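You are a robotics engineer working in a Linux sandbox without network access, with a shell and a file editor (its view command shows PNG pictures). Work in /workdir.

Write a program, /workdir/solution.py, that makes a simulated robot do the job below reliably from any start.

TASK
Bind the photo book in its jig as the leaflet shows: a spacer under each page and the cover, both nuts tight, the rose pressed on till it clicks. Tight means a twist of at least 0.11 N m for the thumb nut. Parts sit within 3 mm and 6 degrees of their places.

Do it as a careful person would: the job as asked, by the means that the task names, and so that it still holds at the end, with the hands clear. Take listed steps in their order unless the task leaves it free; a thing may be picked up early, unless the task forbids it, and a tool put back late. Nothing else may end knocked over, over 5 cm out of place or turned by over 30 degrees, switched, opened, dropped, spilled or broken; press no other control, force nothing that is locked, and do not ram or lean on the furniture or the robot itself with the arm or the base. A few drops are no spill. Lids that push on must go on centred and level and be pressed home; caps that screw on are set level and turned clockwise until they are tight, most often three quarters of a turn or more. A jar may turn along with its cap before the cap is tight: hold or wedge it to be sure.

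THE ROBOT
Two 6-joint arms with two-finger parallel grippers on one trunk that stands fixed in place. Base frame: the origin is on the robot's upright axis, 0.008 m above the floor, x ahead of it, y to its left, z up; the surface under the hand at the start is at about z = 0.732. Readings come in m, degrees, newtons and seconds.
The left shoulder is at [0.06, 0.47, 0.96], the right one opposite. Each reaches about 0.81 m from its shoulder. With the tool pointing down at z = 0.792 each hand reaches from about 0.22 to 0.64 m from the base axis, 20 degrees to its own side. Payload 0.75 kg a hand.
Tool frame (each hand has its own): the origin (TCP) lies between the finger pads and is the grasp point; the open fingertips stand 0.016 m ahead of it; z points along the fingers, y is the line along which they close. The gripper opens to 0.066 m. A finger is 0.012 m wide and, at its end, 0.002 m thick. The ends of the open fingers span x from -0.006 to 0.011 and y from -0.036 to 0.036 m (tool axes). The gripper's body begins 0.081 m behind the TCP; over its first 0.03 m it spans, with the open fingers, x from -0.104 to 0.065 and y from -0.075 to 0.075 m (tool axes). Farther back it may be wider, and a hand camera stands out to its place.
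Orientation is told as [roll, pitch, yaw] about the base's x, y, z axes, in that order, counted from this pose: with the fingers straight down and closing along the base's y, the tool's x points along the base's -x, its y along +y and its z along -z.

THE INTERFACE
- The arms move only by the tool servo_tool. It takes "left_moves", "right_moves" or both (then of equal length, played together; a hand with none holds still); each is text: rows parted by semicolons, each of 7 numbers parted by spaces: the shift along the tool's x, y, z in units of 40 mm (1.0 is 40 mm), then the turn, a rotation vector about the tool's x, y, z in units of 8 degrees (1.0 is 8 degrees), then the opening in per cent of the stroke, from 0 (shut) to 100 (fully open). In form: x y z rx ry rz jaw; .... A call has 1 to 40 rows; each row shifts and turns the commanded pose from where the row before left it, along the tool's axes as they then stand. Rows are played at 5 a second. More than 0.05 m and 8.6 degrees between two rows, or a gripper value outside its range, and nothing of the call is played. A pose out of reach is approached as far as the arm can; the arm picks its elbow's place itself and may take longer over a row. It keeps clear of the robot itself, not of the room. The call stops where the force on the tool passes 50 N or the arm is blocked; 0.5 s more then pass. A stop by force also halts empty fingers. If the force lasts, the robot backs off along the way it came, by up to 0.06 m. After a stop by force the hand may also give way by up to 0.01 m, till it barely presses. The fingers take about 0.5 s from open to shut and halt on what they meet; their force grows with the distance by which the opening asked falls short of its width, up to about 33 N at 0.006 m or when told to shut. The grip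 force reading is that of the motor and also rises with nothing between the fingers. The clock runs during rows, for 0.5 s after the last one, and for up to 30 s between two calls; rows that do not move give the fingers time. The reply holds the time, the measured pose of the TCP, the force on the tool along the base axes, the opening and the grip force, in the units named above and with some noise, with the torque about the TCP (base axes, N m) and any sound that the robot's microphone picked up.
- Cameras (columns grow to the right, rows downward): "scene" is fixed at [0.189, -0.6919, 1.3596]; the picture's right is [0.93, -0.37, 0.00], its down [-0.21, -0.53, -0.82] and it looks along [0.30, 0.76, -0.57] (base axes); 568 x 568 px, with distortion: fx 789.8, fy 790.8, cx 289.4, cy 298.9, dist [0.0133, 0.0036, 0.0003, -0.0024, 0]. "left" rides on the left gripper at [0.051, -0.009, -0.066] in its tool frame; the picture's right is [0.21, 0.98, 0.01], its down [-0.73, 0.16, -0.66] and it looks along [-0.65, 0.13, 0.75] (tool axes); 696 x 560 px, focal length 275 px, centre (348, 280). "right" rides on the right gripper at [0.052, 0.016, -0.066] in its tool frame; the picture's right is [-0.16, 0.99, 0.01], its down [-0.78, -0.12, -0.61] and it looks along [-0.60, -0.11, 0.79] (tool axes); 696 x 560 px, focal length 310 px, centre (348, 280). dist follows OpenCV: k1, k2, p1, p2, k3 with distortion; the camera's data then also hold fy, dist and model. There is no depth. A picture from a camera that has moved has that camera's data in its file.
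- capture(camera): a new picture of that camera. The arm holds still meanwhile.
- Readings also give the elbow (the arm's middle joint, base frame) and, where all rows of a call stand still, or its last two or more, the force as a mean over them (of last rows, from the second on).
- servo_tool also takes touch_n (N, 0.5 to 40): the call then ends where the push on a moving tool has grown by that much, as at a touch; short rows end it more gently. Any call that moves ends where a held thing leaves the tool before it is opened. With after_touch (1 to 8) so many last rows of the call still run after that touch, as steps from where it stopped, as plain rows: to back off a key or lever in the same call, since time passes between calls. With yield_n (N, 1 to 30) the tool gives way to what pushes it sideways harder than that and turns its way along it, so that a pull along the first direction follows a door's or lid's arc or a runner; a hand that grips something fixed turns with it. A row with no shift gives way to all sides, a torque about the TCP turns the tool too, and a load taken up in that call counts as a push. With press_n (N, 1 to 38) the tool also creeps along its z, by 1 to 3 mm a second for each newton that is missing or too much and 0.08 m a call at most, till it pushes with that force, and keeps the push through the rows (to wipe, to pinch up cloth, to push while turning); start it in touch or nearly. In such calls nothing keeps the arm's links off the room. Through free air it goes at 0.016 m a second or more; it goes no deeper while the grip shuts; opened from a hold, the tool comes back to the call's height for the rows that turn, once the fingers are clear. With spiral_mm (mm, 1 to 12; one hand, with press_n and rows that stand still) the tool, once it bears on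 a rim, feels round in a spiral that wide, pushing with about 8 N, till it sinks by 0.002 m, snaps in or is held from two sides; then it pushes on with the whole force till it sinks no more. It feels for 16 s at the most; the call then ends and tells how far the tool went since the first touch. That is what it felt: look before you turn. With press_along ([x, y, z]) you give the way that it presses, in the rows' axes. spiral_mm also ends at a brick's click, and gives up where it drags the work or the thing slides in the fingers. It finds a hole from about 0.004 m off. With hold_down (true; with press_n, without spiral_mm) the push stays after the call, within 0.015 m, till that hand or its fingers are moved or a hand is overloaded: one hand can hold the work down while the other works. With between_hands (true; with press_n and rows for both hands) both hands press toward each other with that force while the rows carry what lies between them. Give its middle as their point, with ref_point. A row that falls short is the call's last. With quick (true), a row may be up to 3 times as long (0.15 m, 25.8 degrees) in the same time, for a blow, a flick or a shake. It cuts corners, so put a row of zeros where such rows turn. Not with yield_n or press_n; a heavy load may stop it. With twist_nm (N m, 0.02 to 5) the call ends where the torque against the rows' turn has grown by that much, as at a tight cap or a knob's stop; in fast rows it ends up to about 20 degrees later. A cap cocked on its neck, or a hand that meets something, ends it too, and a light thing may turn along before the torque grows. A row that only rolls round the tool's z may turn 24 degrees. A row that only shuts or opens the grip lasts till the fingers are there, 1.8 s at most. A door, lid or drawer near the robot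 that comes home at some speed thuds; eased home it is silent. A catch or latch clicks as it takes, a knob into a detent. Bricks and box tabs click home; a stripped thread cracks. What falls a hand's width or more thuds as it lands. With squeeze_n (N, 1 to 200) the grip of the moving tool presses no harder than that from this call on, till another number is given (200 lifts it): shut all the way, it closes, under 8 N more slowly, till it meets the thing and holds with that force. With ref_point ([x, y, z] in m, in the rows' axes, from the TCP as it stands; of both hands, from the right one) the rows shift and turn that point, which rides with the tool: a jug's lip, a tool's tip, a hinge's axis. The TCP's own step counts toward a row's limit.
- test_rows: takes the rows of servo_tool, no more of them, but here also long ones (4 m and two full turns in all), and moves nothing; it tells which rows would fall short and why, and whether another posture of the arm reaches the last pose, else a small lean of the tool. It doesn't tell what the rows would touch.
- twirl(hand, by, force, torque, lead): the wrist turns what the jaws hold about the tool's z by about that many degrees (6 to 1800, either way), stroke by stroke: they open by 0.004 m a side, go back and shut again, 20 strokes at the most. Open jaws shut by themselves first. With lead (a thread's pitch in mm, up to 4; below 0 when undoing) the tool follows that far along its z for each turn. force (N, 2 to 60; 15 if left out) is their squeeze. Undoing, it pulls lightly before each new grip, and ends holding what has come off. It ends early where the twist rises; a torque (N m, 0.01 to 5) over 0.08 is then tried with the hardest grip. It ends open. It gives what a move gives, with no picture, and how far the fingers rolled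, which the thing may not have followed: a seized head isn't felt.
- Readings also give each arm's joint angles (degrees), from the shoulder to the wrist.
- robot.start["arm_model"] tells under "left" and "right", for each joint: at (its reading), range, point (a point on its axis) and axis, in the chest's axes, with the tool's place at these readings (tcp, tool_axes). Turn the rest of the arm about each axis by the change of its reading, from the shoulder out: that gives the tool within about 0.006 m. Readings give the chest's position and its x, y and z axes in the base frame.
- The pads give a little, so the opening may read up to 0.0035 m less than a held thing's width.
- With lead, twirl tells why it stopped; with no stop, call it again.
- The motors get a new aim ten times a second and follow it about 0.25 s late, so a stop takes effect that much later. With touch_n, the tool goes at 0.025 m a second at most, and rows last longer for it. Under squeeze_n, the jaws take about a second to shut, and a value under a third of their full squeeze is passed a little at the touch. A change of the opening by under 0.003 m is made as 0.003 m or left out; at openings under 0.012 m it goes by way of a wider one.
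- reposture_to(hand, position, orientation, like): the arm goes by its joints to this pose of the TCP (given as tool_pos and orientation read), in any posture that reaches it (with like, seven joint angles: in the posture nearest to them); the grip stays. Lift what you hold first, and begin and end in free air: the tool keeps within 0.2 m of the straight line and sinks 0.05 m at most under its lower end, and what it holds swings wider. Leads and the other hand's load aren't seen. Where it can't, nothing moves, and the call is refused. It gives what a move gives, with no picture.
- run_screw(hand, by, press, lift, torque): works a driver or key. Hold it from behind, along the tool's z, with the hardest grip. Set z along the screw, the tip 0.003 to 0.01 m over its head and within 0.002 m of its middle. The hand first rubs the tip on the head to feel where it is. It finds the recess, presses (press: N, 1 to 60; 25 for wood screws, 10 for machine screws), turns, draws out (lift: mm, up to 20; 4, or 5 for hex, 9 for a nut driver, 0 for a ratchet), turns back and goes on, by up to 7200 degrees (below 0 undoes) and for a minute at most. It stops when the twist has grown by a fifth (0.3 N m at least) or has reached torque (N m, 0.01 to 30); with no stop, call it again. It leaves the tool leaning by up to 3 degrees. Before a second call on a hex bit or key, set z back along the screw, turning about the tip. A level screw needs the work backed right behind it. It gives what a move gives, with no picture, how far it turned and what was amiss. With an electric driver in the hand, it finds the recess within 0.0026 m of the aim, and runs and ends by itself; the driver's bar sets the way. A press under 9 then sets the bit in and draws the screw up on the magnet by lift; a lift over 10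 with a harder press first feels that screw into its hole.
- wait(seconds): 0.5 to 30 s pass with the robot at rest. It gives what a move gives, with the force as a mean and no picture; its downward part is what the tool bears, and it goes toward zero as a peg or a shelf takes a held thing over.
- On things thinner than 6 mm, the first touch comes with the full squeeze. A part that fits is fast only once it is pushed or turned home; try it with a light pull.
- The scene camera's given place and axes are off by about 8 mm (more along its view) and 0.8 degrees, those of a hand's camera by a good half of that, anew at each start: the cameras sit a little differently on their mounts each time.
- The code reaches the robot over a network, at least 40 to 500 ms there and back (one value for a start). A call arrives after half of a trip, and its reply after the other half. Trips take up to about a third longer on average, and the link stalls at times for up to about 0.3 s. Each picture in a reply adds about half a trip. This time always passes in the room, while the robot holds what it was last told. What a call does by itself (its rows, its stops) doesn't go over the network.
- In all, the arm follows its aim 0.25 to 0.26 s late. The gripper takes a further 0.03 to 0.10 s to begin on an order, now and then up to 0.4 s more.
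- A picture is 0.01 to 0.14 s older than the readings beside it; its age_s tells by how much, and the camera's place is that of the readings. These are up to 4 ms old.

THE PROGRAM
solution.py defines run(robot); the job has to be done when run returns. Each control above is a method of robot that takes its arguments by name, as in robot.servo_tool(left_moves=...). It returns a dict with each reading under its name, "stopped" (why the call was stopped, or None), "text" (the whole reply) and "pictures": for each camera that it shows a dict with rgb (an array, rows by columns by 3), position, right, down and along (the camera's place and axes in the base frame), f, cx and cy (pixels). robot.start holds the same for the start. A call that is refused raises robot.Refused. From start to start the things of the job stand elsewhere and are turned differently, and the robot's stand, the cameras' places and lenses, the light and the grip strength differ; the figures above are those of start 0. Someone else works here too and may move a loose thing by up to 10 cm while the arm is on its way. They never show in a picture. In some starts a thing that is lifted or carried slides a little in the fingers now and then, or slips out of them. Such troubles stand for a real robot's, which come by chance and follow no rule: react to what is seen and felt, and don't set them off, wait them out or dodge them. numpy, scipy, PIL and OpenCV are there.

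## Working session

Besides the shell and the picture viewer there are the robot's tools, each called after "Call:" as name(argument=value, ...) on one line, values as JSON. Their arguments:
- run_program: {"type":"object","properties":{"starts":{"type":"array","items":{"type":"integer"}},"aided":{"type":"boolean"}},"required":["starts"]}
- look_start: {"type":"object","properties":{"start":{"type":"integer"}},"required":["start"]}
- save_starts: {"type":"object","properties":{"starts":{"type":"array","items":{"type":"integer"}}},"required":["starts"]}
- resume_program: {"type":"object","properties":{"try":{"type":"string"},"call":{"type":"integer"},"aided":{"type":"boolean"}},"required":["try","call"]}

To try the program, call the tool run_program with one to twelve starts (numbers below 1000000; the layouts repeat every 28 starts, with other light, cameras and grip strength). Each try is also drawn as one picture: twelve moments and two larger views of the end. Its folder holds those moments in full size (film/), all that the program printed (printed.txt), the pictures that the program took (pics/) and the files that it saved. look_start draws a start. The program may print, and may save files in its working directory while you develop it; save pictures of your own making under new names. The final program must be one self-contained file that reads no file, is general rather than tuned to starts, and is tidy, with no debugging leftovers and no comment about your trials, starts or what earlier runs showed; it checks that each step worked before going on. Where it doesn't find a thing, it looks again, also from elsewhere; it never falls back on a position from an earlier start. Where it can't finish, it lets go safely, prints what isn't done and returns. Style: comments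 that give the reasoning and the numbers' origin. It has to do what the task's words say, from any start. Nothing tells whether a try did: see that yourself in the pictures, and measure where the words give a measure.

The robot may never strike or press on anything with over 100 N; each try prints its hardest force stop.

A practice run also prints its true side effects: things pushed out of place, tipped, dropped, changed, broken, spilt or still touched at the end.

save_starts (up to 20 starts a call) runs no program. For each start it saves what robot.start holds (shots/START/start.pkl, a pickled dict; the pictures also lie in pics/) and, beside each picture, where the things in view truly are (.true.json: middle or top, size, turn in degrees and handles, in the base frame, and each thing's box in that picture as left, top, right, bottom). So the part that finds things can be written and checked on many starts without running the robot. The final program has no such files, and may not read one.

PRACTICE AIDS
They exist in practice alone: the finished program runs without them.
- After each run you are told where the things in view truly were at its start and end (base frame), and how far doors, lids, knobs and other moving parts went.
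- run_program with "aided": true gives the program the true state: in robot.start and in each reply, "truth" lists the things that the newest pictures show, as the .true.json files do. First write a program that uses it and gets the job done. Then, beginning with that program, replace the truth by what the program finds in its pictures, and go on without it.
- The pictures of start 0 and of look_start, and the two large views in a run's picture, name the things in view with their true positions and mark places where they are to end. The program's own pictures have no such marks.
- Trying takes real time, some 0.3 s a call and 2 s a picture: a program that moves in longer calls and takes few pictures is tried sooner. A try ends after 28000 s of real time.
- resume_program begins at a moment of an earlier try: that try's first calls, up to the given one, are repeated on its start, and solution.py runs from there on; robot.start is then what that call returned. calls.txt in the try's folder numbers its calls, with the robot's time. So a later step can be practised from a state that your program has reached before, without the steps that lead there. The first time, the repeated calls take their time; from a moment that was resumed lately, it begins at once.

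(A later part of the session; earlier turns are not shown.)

```bash
cd /workdir && md5sum solution.py && cp solution.py final1.py && wc -l solution.py && ls && ls runs | tail -5 && free -g
```

```text
173e0fdf614dafaebf1f3ef3fae98075  solution.py
2127 solution.py
__pycache__
an12.py
build.sh
cal
cal.lock
cal18.py
chk.py
dev.py
dist.py
e10.py
e11.py
e3.py
e4.py
e5.py
e6.py
e7.py
e8.py
e9.py
ed.py
exp2.py
exp2r.py
fake.py
final1.py
fing.py
fitk.py
h.py
hy.py
hy2.py
hy3.py
hy4.py
inj.py
jigpx.py
kf.py
kf2.py
kin.py
lag.py
log.pkl
meas.py
mem.txt
mkstate.py
mont.py
o1
o2
pics
replay.py
res.py
runs
sfm.py
shots
simarm.py
sm.py
solution.py
src
src_bak21
src_bak31
src_bak32
src_bak33
src_bak34
src_bak36
src_bak38
src_bak40
src_bak46
st7.py
start0
state2.pkl
stiff.py
t.py
t2.py
t3.py
t4.py
t5.py
t6.py
t7.py
t8.py
t9.py
th.py
top.py
tq.py
tr.py
tw.py
v
051_start132515
051_start55277
051_start557992
051_start566194
051_start727077
               total        used        free      shared  buff/cache   available
Mem:               3           0           3           0           0           3
Swap:              0           0           0
```

Call:
run_program(starts=[716085,997477,764559,244330,974092])

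```text
start 716085: the program ran to its end; ended at 355 s after 151 calls; force stops 0; side effects: the hand isn't clear of flip pink; picture: runs/052_start716085/film.png
truly, at the start (base frame, m): spacer strip middle [0.264, 0.041, 0.752], turned -9.0 degrees; book page middle [0.222, 0.186, 0.752], turned -99.0 degrees; spacer strip middle [0.265, -0.011, 0.752], turned 9.0 degrees; book page middle [0.3, 0.174, 0.752], turned 84.0 degrees; spacer strip middle [0.262, -0.057, 0.752], turned -16.0 degrees; book page middle [0.297, -0.274, 0.753], turned 115.0 degrees; spacer strip middle [0.252, -0.093, 0.75], turned 0.0 degrees; book page middle [0.384, -0.248, 0.753], turned 95.0 degrees; spacer strip middle [0.253, -0.144, 0.747], turned -1.0 degrees; book cover middle [0.389, 0.158, 0.753], turned 67.0 degrees; thumb nut middle [0.513, 0.004, 0.745], turned -11.0 degrees; thumb nut middle [0.524, -0.131, 0.745], turned 80.0 degrees; rose button middle [0.348, -0.111, 0.747], turned -11.0 degrees; board rest middle [0.303, 0.173, 0.744], turned -103.0 degrees; board rest middle [0.283, -0.027, 0.744], turned 1.0 degrees; dress form middle [0.291, 0.308, 0.755], turned -72.0 degrees
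truly, at the end (base frame, m): spacer strip middle [0.264, 0.041, 0.752], turned -10.0 degrees; book page middle [0.222, 0.186, 0.752], turned -99.0 degrees; spacer strip middle [0.265, -0.011, 0.752], turned 9.0 degrees; book page middle [0.52, 0.104, 0.742], turned -60.0 degrees; spacer strip middle [0.262, -0.057, 0.752], turned -16.0 degrees; book page middle [0.297, -0.274, 0.753], turned 115.0 degrees; spacer strip middle [0.433, -0.046, 0.744], turned -86.0 degrees; book page middle [0.384, -0.248, 0.753], turned 95.0 degrees; spacer strip middle [0.253, -0.144, 0.747], turned -1.0 degrees; book cover middle [0.389, 0.158, 0.753], turned 67.0 degrees; thumb nut middle [0.513, 0.004, 0.745], turned -11.0 degrees; thumb nut middle [0.524, -0.131, 0.745], turned 80.0 degrees; rose button middle [0.348, -0.111, 0.747], turned -11.0 degrees; board rest middle [0.303, 0.173, 0.744], turned -103.0 degrees; dress form middle [0.291, 0.308, 0.755], turned -72.0 degrees; rose pot middle [0.34, 0.318, 0.754], turned -83.0 degrees
truly, parts that move: pink mailer left inner wall turns from 90 (shut) to 0 (open) degrees: -0 at the start, -0 to -0 on the way, -0 at the end; pink mailer left front ear turns from 90 (shut) to 0 (open) degrees: -0 at the start, -0 to -0 on the way, -0 at the end; pink mailer left outer wall turns from 90 (shut) to 0 (open) degrees: -0 at the start, -0 to -0 on the way, -0 at the end
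Looking again, since the left arm stopped short: out of reach.
Also, the left arm stopped short: out of reach.
Also, the left arm stopped short: out of reach.
Looking again, since the left arm stopped short: out of reach.
Also, the left arm stopped short: out of reach.
Also, the left arm stopped short: out of reach.
Looking again, since the left arm stopped short: out of reach.
Also, the left arm stopped short: out of reach.
Also, the left arm stopped short: out of reach.
Looking again, since the left arm stopped short: out of reach.
Also, the left arm stopped short: out of reach.
Also, the left arm stopped short: out of reach.
Looking again, since the left arm stopped short: out of reach.
Also, the left arm stopped short: out of reach.
Also, the left arm stopped short: out of reach.
Looking again, since the left arm stopped short: out of reach.
Also, the left arm stopped short: out of reach.
Also, the left arm stopped short: out of reach.
Looking again, since the left arm stopped short: out of reach.
Also, the left arm stopped short: out of reach.
Also, the left arm stopped short: out of reach.
Not done: pink, spacer, blue, spacer, yellow, spacer, green, spacer, cover, nut, nut, rose (7 tries at it failed).
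Not parked: the left arm stopped short: out of reach.

start 997477: the program ran to its end; ended at 2279 s after 1096 calls; force stops 0; side effects: none; picture: runs/052_start997477/film.png
truly, at the start (base frame, m): spacer strip middle [0.32, 0.131, 0.752], turned 23.0 degrees; book page middle [0.464, -0.161, 0.754], turned 114.0 degrees; spacer strip middle [0.336, 0.065, 0.752], turned 7.0 degrees; book page middle [0.317, 0.249, 0.753], turned 96.0 degrees; spacer strip middle [0.338, 0.001, 0.752], turned -3.0 degrees; book page middle [0.379, -0.165, 0.754], turned 110.0 degrees; spacer strip middle [0.345, -0.031, 0.752], turned 18.0 degrees; book page middle [0.479, 0.212, 0.753], turned 91.0 degrees; spacer strip middle [0.36, -0.055, 0.752], turned 28.0 degrees; book cover middle [0.396, 0.255, 0.753], turned -89.0 degrees; thumb nut middle [0.273, -0.251, 0.745], turned -26.0 degrees; thumb nut middle [0.578, -0.067, 0.745], turned 120.0 degrees; rose button middle [0.525, 0.154, 0.747], turned 92.0 degrees; rose pot middle [0.399, 0.372, 0.756], turned -36.0 degrees; chimney middle [0.397, 0.429, 0.756], turned -98.0 degrees; rose pot middle [0.448, 0.449, 0.756], turned -57.0 degrees
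truly, at the end (base frame, m): book page middle [0.466, 0.025, 0.75], turned -86.0 degrees; book page middle [0.466, 0.025, 0.756], turned -86.0 degrees; book page middle [0.467, 0.025, 0.763], turned -86.0 degrees; book page middle [0.467, 0.025, 0.769], turned -87.0 degrees; book cover middle [0.467, 0.025, 0.776], turned -87.0 degrees; thumb nut middle [0.488, -0.008, 0.781], turned -3.0 degrees; thumb nut middle [0.483, 0.06, 0.781], turned 22.0 degrees; rose button middle [0.46, 0.025, 0.783], turned -159.0 degrees; shop counter middle [0.274, 0.399, 0.754], turned -120.0 degrees; pink mailer left front ear middle [0.319, -0.443, 0.741], turned to -0.0 degrees (shut 90.0, open 0.0); chimney middle [0.397, 0.429, 0.756], turned -98.0 degrees; dress form middle [0.305, 0.358, 0.756], turned -45.0 degrees; rose pot middle [0.399, 0.372, 0.756], turned -36.0 degrees; pink mailer front wall middle [0.317, -0.539, 0.741], turned to 0.0 degrees (shut 90.0, open 0.0); pink mailer left outer wall middle [0.397, -0.431, 0.741], turned to -0.0 degrees (shut 90.0, open 0.0); pink mailer left wall top middle [0.398, -0.397, 0.741], turned to -0.0 degrees (shut 90.0, open 0.0)
truly, parts that move: pink mailer left inner wall turns from 90 (shut) to 0 (open) degrees: -0 at the start, -0 to -0 on the way, -0 at the end; pink mailer left front ear turns from 90 (shut) to 0 (open) degrees: -0 at the start, -0 to -0 on the way, -0 at the end; pink mailer front wall turns from 90 (shut) to 0 (open) degrees: 0 at the start, 0 to 0 on the way, 0 at the end; pink mailer left outer wall turns from 90 (shut) to 0 (open) degrees: -0 at the start, -0 to -0 on the way, -0 at the end; pink mailer left wall top turns from 90 (shut) to 0 (open) degrees: -0 at the start, -0 to -0 on the way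, -0 at the end
The book is bound, the rose has clicked, and both nuts are tight.

start 764559: the program ran to its end; ended at 2013 s after 1089 calls; force stops 0; side effects: none; picture: runs/052_start764559/film.png
truly, at the start (base frame, m): spacer strip middle [0.332, 0.11, 0.748], turned -8.0 degrees; book page middle [0.343, 0.227, 0.749], turned 105.0 degrees; spacer strip middle [0.33, 0.077, 0.748], turned -9.0 degrees; book page middle [0.307, -0.184, 0.75], turned 100.0 degrees; spacer strip middle [0.327, 0.061, 0.748], turned -7.0 degrees; book page middle [0.441, 0.223, 0.749], turned -97.0 degrees; spacer strip middle [0.313, 0.009, 0.748], turned 3.0 degrees; book page middle [0.391, -0.186, 0.75], turned 81.0 degrees; spacer strip middle [0.316, -0.055, 0.748], turned -2.0 degrees; book cover middle [0.544, 0.21, 0.749], turned 95.0 degrees; thumb nut middle [0.418, -0.03, 0.741], turned -69.0 degrees; thumb nut middle [0.488, 0.136, 0.741], turned 74.0 degrees; rose button middle [0.587, 0.022, 0.743], turned -174.0 degrees; board rest middle [0.348, -0.188, 0.741], turned -93.0 degrees; board rest middle [0.436, 0.223, 0.741], turned -96.0 degrees; book back board middle [0.47, 0.015, 0.758], turned -90.0 degrees
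truly, at the end (base frame, m): book page middle [0.47, 0.016, 0.745], turned -91.0 degrees; book page middle [0.47, 0.016, 0.752], turned -91.0 degrees; book page middle [0.47, 0.015, 0.758], turned -91.0 degrees; book page middle [0.47, 0.016, 0.765], turned -91.0 degrees; book cover middle [0.47, 0.016, 0.772], turned -91.0 degrees; thumb nut middle [0.488, -0.018, 0.776], turned 150.0 degrees; thumb nut middle [0.489, 0.049, 0.776], turned -17.0 degrees; rose button middle [0.463, 0.016, 0.778], turned 128.0 degrees; shop counter middle [0.308, 0.422, 0.751], turned -39.0 degrees; pink mailer front wall middle [0.272, -0.489, 0.737], turned to 0.0 degrees (shut 90.0, open 0.0); pink mailer left front ear middle [0.273, -0.393, 0.737], turned to -0.0 degrees (shut 90.0, open 0.0); pink mailer middle [0.351, -0.489, 0.737], turned -90.0 degrees; dress form middle [0.373, 0.409, 0.752], turned -114.0 degrees; pink mailer left outer wall middle [0.351, -0.38, 0.737], turned to -0.0 degrees (shut 90.0, open 0.0); pink mailer left wall top middle [0.351, -0.346, 0.737], turned to -0.0 degrees (shut 90.0, open 0.0); rose pot middle [0.421, 0.37, 0.751], turned -80.0 degrees
truly, parts that move: pink mailer left inner wall turns from 90 (shut) to 0 (open) degrees: -0 at the start, -0 to -0 on the way, -0 at the end; pink mailer left wall top turns from 90 (shut) to 0 (open) degrees: -0 at the start, -0 to -0 on the way, -0 at the end; pink mailer front wall turns from 90 (shut) to 0 (open) degrees: 0 at the start, 0 to 0 on the way, 0 at the end; pink mailer left front ear turns from 90 (shut) to 0 (open) degrees: -0 at the start, -0 to -0 on the way, -0 at the end; pink mailer left outer wall turns from 90 (shut) to 0 (open) degrees: -0 at the start, -0 to -0 on the way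, -0 at the end
The book is bound, the rose has clicked, and both nuts are tight.

start 244330: the program ran to its end; ended at 2097 s after 1113 calls; force stops 0; side effects: none; picture: runs/052_start244330/film.png
truly, at the start (base frame, m): spacer strip middle [0.345, 0.152, 0.761], turned 8.0 degrees; book page middle [0.372, 0.276, 0.763], turned -98.0 degrees; spacer strip middle [0.349, 0.126, 0.761], turned 17.0 degrees; book page middle [0.498, -0.132, 0.763], turned -76.0 degrees; spacer strip middle [0.365, 0.074, 0.761], turned -3.0 degrees; book page middle [0.461, 0.256, 0.763], turned -114.0 degrees; spacer strip middle [0.36, 0.03, 0.761], turned -4.0 degrees; book page middle [0.341, -0.194, 0.763], turned 114.0 degrees; spacer strip middle [0.373, -0.039, 0.76], turned 8.0 degrees; book cover middle [0.421, -0.155, 0.763], turned -71.0 degrees; thumb nut middle [0.578, 0.013, 0.755], turned 68.0 degrees; thumb nut middle [0.575, -0.077, 0.755], turned 86.0 degrees; rose button middle [0.597, 0.146, 0.757], turned 83.0 degrees; board rest middle [0.422, -0.166, 0.754], turned 113.0 degrees; board rest middle [0.344, 0.043, 0.754], turned 1.0 degrees; pink mailer left inner wall middle [0.384, -0.285, 0.75], turned to -0.0 degrees (shut 90.0, open 0.0)
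truly, at the end (base frame, m): book page middle [0.495, 0.042, 0.759], turned -90.0 degrees; book page middle [0.495, 0.042, 0.766], turned -90.0 degrees; book page middle [0.495, 0.042, 0.773], turned -90.0 degrees; book page middle [0.495, 0.042, 0.779], turned -90.0 degrees; book cover middle [0.495, 0.043, 0.787], turned -89.0 degrees; thumb nut middle [0.514, 0.077, 0.791], turned -119.0 degrees; thumb nut middle [0.514, 0.007, 0.791], turned -26.0 degrees; rose button middle [0.487, 0.043, 0.794], turned 39.0 degrees; shop counter middle [0.372, 0.447, 0.764], turned -92.0 degrees; pink mailer front wall middle [0.293, -0.456, 0.75], turned to 0.0 degrees (shut 90.0, open 0.0); pink mailer middle [0.372, -0.461, 0.75], turned -94.0 degrees; pink mailer left front ear middle [0.3, -0.36, 0.75], turned to -0.0 degrees (shut 90.0, open 0.0); pink mailer right front ear middle [0.288, -0.552, 0.75], turned to -0.0 degrees (shut 90.0, open 0.0); chimney middle [0.433, 0.453, 0.766], turned -122.0 degrees; rose pot middle [0.439, 0.402, 0.763], turned -92.0 degrees; pink mailer left outer wall middle [0.379, -0.352, 0.75], turned to -0.0 degrees (shut 90.0, open 0.0)
truly, parts that move: pink mailer left inner wall turns from 90 (shut) to 0 (open) degrees: -0 at the start, -0 to -0 on the way, -0 at the end; pink mailer left wall top turns from 90 (shut) to 0 (open) degrees: -0 at the start, -0 to -0 on the way, -0 at the end; pink mailer front wall turns from 90 (shut) to 0 (open) degrees: 0 at the start, 0 to 0 on the way, 0 at the end; pink mailer left front ear turns from 90 (shut) to 0 (open) degrees: -0 at the start, -0 to -0 on the way, -0 at the end; pink mailer right front ear turns from 90 (shut) to 0 (open) degrees: -0 at the start, -0 to -0 on the way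, -0 at the end; pink mailer left outer wall turns from 90 (shut) to 0 (open) degrees: -0 at the start, -0 to -0 on the way, -0 at the end
Looking again, since the fingers did not get down beside the part.
The book is bound, the rose has clicked, and both nuts are tight.

start 974092: the program ran to its end; ended at 2039 s after 1238 calls; force stops 0; side effects: none; picture: runs/052_start974092/film.png
truly, at the start (base frame, m): spacer strip middle [0.301, 0.062, 0.733], turned 2.0 degrees; book page middle [0.51, -0.247, 0.745], turned 68.0 degrees; spacer strip middle [0.308, -0.004, 0.744], turned -2.0 degrees; book page middle [0.31, 0.158, 0.744], turned 93.0 degrees; spacer strip middle [0.306, -0.039, 0.744], turned 10.0 degrees; book page middle [0.402, 0.159, 0.744], turned -105.0 degrees; spacer strip middle [0.303, -0.063, 0.744], turned 1.0 degrees; book page middle [0.44, -0.195, 0.745], turned 86.0 degrees; spacer strip middle [0.316, -0.11, 0.744], turned 16.0 degrees; book cover middle [0.508, 0.168, 0.742], turned -8.0 degrees; thumb nut middle [0.596, -0.052, 0.737], turned -133.0 degrees; thumb nut middle [0.621, -0.22, 0.737], turned -175.0 degrees; rose button middle [0.574, -0.007, 0.739], turned -81.0 degrees; dress form middle [0.313, 0.256, 0.747], turned -33.0 degrees; board rest middle [0.402, 0.159, 0.736], turned -89.0 degrees; rose pot middle [0.398, 0.32, 0.746], turned -50.0 degrees
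truly, at the end (base frame, m): book page middle [0.479, -0.034, 0.741], turned -85.0 degrees; book page middle [0.479, -0.033, 0.748], turned -85.0 degrees; book page middle [0.479, -0.033, 0.754], turned -85.0 degrees; book page middle [0.479, -0.033, 0.761], turned -86.0 degrees; book cover middle [0.479, -0.034, 0.768], turned -86.0 degrees; thumb nut middle [0.495, 0.001, 0.772], turned -76.0 degrees; thumb nut middle [0.5, -0.066, 0.772], turned -58.0 degrees; rose button middle [0.471, -0.034, 0.774], turned -44.0 degrees; pink mailer left front ear middle [0.309, -0.411, 0.733], turned to -0.0 degrees (shut 90.0, open 0.0); shop base middle [0.325, 0.516, 0.739], turned -85.0 degrees; pink mailer front wall middle [0.309, -0.507, 0.733], turned to 0.0 degrees (shut 90.0, open 0.0); pink mailer left outer wall middle [0.387, -0.397, 0.733], turned to -0.0 degrees (shut 90.0, open 0.0); pink mailer middle [0.388, -0.506, 0.733], turned -89.0 degrees; pink mailer left wall top middle [0.386, -0.363, 0.733], turned to -0.0 degrees (shut 90.0, open 0.0); pink mailer left inner wall middle [0.386, -0.33, 0.733], turned to -0.0 degrees (shut 90.0, open 0.0); pink mailer right front ear middle [0.311, -0.603, 0.733], turned to -0.0 degrees (shut 90.0, open 0.0)
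truly, parts that move: pink mailer left inner wall turns from 90 (shut) to 0 (open) degrees: -0 at the start, -0 to -0 on the way, -0 at the end; pink mailer left front ear turns from 90 (shut) to 0 (open) degrees: -0 at the start, -0 to -0 on the way, -0 at the end; pink mailer left outer wall turns from 90 (shut) to 0 (open) degrees: -0 at the start, -0 to -0 on the way, -0 at the end; pink mailer front wall turns from 90 (shut) to 0 (open) degrees: 0 at the start, 0 to 0 on the way, 0 at the end; pink mailer left lid wing turns from 90 (shut) to 0 (open) degrees: 0 at the start, 0 to 0 on the way, 0 at the end; pink mailer left wall top turns from 90 (shut) to 0 (open) degrees: -0 at the start, -0 to -0 on the way, -0 at the end; pink mailer right front ear turns from 90 (shut) to 0 (open) degrees: -0 at the start, -0 to -0 on the way, -0 at the end
Looking again, since the left arm stopped short: stopped in row 6 (left hand): the held thing left the tool; the commanded pose is now the measured one.
The book is bound, the rose has clicked, and both nuts are tight.
```

```bash
cd /workdir && ls runs/052_start716085 runs/052_start716085/pics | head -80 && cat runs/052_start716085/calls.txt | cut -c1-260 | tail -60
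```

```text
runs/052_start716085:
calls.txt
film
film.png
pics
printed.txt
solution.py

runs/052_start716085/pics:
000_left.json
000_left.png
000_right.json
000_right.png
000_scene.json
000_scene.png
004_right.json
004_right.png
006_right.json
006_right.png
009_right.json
009_right.png
011_right.json
011_right.png
014_right.json
014_right.png
017_right.json
017_right.png
019_right.json
019_right.png
022_right.json
022_right.png
024_right.json
024_right.png
027_right.json
027_right.png
032_left.json
032_left.png
034_left.json
034_left.png
037_left.json
037_left.png
039_left.json
039_left.png
042_left.json
042_left.png
045_left.json
045_left.png
047_left.json
047_left.png
050_left.json
050_left.png
052_left.json
052_left.png
055_left.json
055_left.png
058_left.json
058_left.png
062_right.json
062_right.png
065_right.json
065_right.png
067_right.json
067_right.png
070_right.json
070_right.png
075_right.json
075_right.png
079_right.json
079_right.png
102_right.json
102_right.png
112_right.json
112_right.png
116_left.json
116_left.png
118_left.json
118_left.png
121_left.json
121_left.png
123_left.json
92 231.5 s servo_tool
93 231.9 s capture
94 235.6 s servo_tool
95 236.0 s capture
96 241.3 s servo_tool
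97 241.8 s capture
98 246.8 s servo_tool
99 247.2 s capture
100 259.1 s servo_tool
101 259.5 s capture
102 262.7 s servo_tool
103 263.1 s capture
104 264.7 s servo_tool
105 266.0 s servo_tool
106 267.9 s servo_tool
107 271.2 s servo_tool
108 271.8 s capture
109 281.1 s servo_tool
110 283.9 s servo_tool
111 284.4 s capture
112 288.0 s servo_tool
113 289.3 s servo_tool
114 290.6 s servo_tool
115 292.2 s servo_tool
116 295.7 s servo_tool
117 297.1 s servo_tool
118 297.6 s capture
119 300.2 s servo_tool
120 306.3 s servo_tool
121 306.7 s capture
122 310.4 s servo_tool
123 310.9 s capture
124 315.0 s servo_tool
125 315.4 s capture
126 319.4 s servo_tool
127 319.9 s capture
128 326.6 s servo_tool
129 329.3 s servo_tool
130 330.4 s servo_tool
131 331.5 s servo_tool
132 332.6 s servo_tool
133 333.8 s servo_tool
134 334.9 s servo_tool
135 336.1 s servo_tool
136 337.2 s servo_tool
137 338.3 s servo_tool
138 339.4 s servo_tool
139 340.5 s servo_tool
140 341.6 s servo_tool
141 342.8 s servo_tool
142 344.0 s servo_tool
143 345.1 s servo_tool
144 346.2 s servo_tool
145 347.4 s servo_tool
146 348.5 s servo_tool
147 349.6 s servo_tool
148 350.7 s servo_tool
149 351.9 s servo_tool
150 353.1 s servo_tool
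151 354.3 s servo_tool
```

View /workdir/runs/052_start716085/film.png

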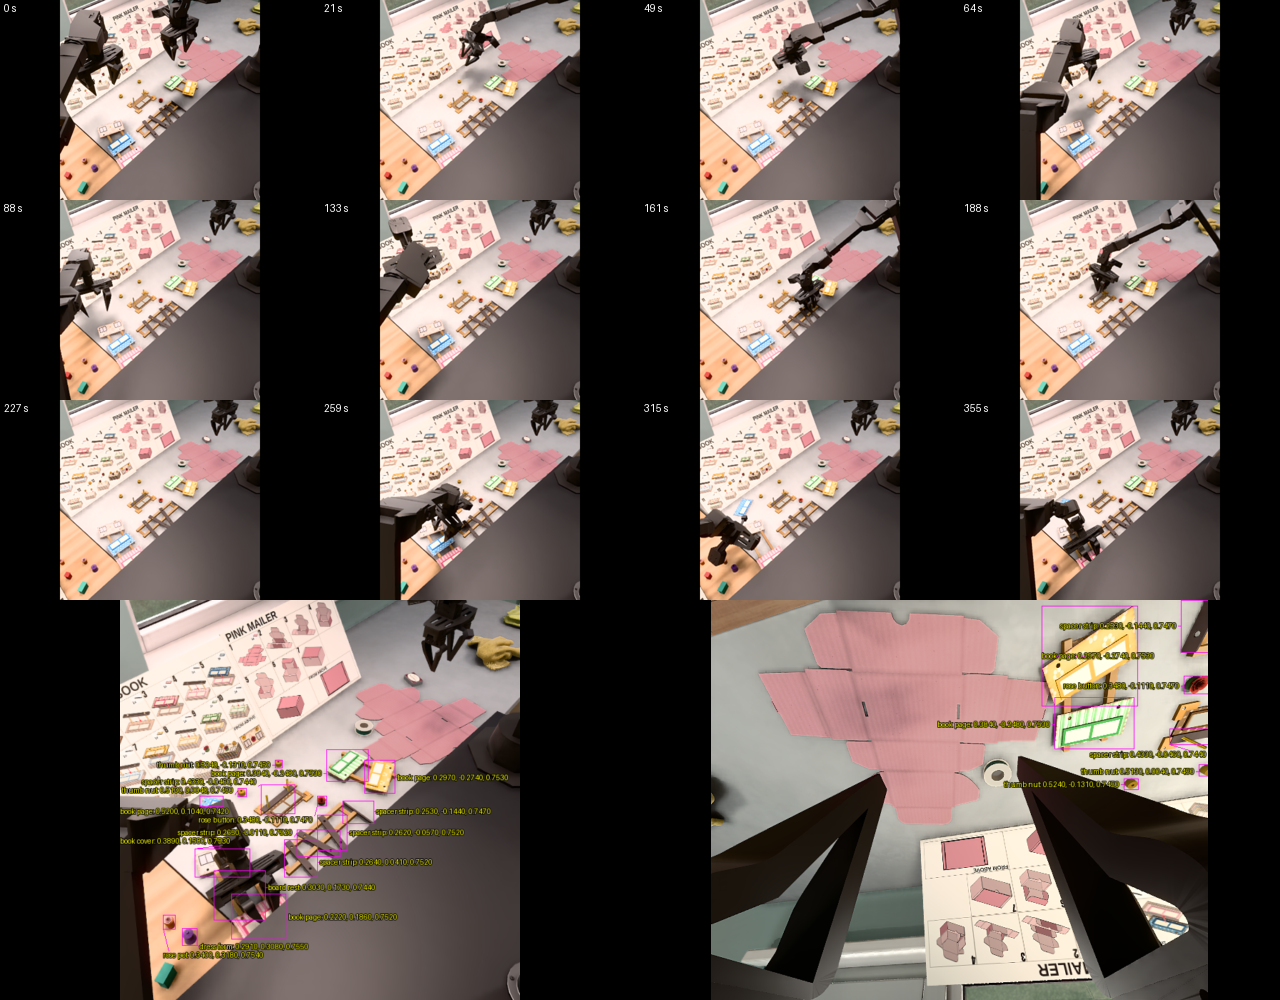

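View /workdir/runs/052_start974092/film.png

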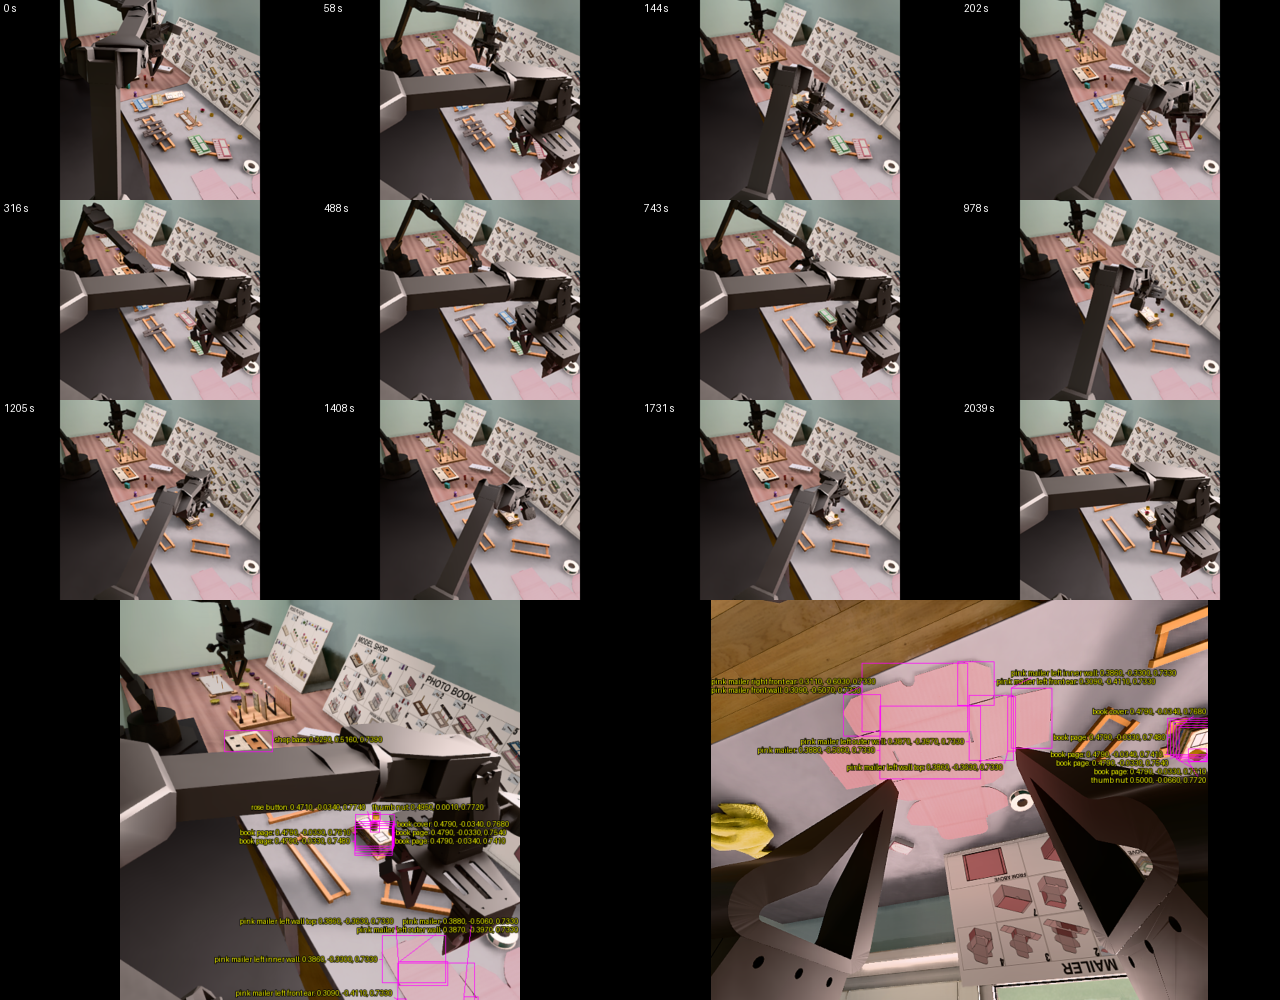

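```bash
cd /workdir && wc -l src/*.py && cat build.sh h.py | head -90
```

```text
   181 src/a_kin.py
   168 src/b_view.py
   135 src/c_fit.py
   271 src/d_arm.py
    47 src/e_survey.py
    54 src/f_parts.py
   174 src/g_seek.py
   448 src/h_plan.py
   409 src/i_hand.py
    48 src/j_leaf.py
   228 src/k_job.py
  2163 total
#!/bin/bash
# build.sh [extra files]
cd /workdir; cat src/*.py "$@" > solution.py; python -m py_compile solution.py

import pickle,os,time
T0=time.time();LIMIT=130*60
np.set_printoptions(suppress=True,linewidth=200,precision=2)
U=np.array([MM]*3+[DEG]*3)
LOG=open('log.txt','w')
def log(*a): print('%3d'%NSNAP[0],*a,file=LOG,flush=True)
NSNAP=[0]
def snap(v,name,things=(),scale=1):
    im=cv2.resize(v.rgb[...,::-1],None,fx=1.5,fy=1.5,interpolation=cv2.INTER_CUBIC)
    for sh,T in things:
        r=sh.edges(put(inv(T),v.T[:3,3])/MM/scale);px=v.pixels(put(T,r[:,:3]*MM*scale))
        for x in (px[v.sees(px)]+.5)*1.5-.5: cv2.circle(im,tuple((x*8).round().astype(int).tolist()),7,(0,255,0),-1,cv2.LINE_AA,3)
    cv2.putText(im,f'{NSNAP[0]} {name}',(5,25),0,.9,(0,0,255),2)
    cv2.imwrite(f's{NSNAP[0]:03d}.jpg',im);pickle.dump((dict(v.__dict__,chain=v.chain.__dict__,field=None),name,[T for _,T in things],scale),open(f's{NSNAP[0]:03d}.pkl','wb'));log('        #',NSNAP[0]) if 0 else 0;NSNAP[0]+=1
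CALLS=[0]
def keep(job,views):
    ch=[a.chain for a in job.arms]
    pickle.dump(([c.__dict__ for c in ch],[dict(v.__dict__,chain=ch.index(v.chain),field=None,free=None) for v in views]),open('views.pkl','wb'))
    B=job.bench;log('bench',B.book[:3,3]/MM,'%.1f'%(heading(B.book)/DEG),'scale %.3f'%B.scale,len(B.loose))
    for p in B.loose: log('   ',p.name,p.T[:3,3]/MM,'%.0f %.0f'%(heading(p.T)/DEG,lean(p.T)/DEG))
def save(job,todo):
    B=job.bench;name='at%02d'%(13-len(todo));log('SAVED',name,'call',CALLS[0],'t',max(a.reply['t'] for a in job.arms))
    pickle.dump((dict(B.__dict__,loose=[p.__dict__ for p in B.loose],bound=[p.__dict__ for p in B.bound],rests=[p.__dict__ for p in B.rests]),
      [(dict(a.__dict__,robot=None,chain=None,slack=None,reply={k:v for k,v in a.reply.items() if k!='pictures'}),a.chain.__dict__,a.slack.__dict__) for a in job.arms],list(todo),CALLS[0]),open(name+'.pkl','wb'))
def mk(c,d): o=c.__new__(c);o.__dict__.update(d);return o
def restore(robot,path):
    b,A,todo,CALLS[0]=pickle.load(open(path,'rb'));B=mk(Bench,b);B.loose=[mk(Part,p) for p in B.loose];B.bound=[mk(Part,p) for p in B.bound];B.rests=[mk(Part,p) for p in B.rests]
    arms=[mk(Arm,dict(d,robot=robot,chain=mk(Chain,c),slack=mk(Slack,s))) for d,c,s in A]
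    return mk(Job,dict(arms=arms,bench=B,hands={a:Hand(a,B) for a in arms},doubts=[],dice=np.random.default_rng(0))),todo
def state(a): r=a.reply;return 'op %.1f gf %.1f F %s M %s'%(a.opening/MM,r[a.side+'_grip_force'],r[a.side+'_contact_force'],r[a.side+'_torque'])
TRACE=[]
_play=Arm.play
def play(self,poses,**k):
    if os.path.exists('/workdir/STOP') or time.time()-T0>LIMIT: dump();raise SystemExit('dev time limit')
    try: _play(self,poses,**k)
    finally:
        TRACE.append(dict(side=self.side,cmd=self.command.copy(),aim=self.aim,q=self.q.copy(),n=len(poses),x=self.slack.x.copy(),reply={a:b for a,b in self.reply.items() if a not in('pictures','truth')}))
        if len(TRACE)%50==0: dump()
def dump(): pickle.dump(TRACE,open('trace.pkl','wb'))
Arm.play=play
import atexit;atexit.register(dump)
def truth(robot,side,name,near):
    r=robot.capture(camera=side);t=[t for t in r.get('truth',[]) if name in t['name']]
    if not t: return None
    t=min(t,key=lambda t:norm(np.array(t['centre'])-near));return t['centre'],t['yaw'],t['tilt'],t['foot_top_z']
def extra(r):
    return [l for l in r['text'].split('\n') if not l.startswith(('t:','left','right','chest'))]

import fcntl,ctypes
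def trim(): ctypes.CDLL('libc.so.6').malloc_trim(0)
_calibrate=calibrate
def calibrate(*a):
    with open('/workdir/cal.lock','w') as f:
        try: return _calibrate(*a)
        finally: trim()
_save=save
def save(*a): _save(*a);trim()
def HOOK(*a): pass
```

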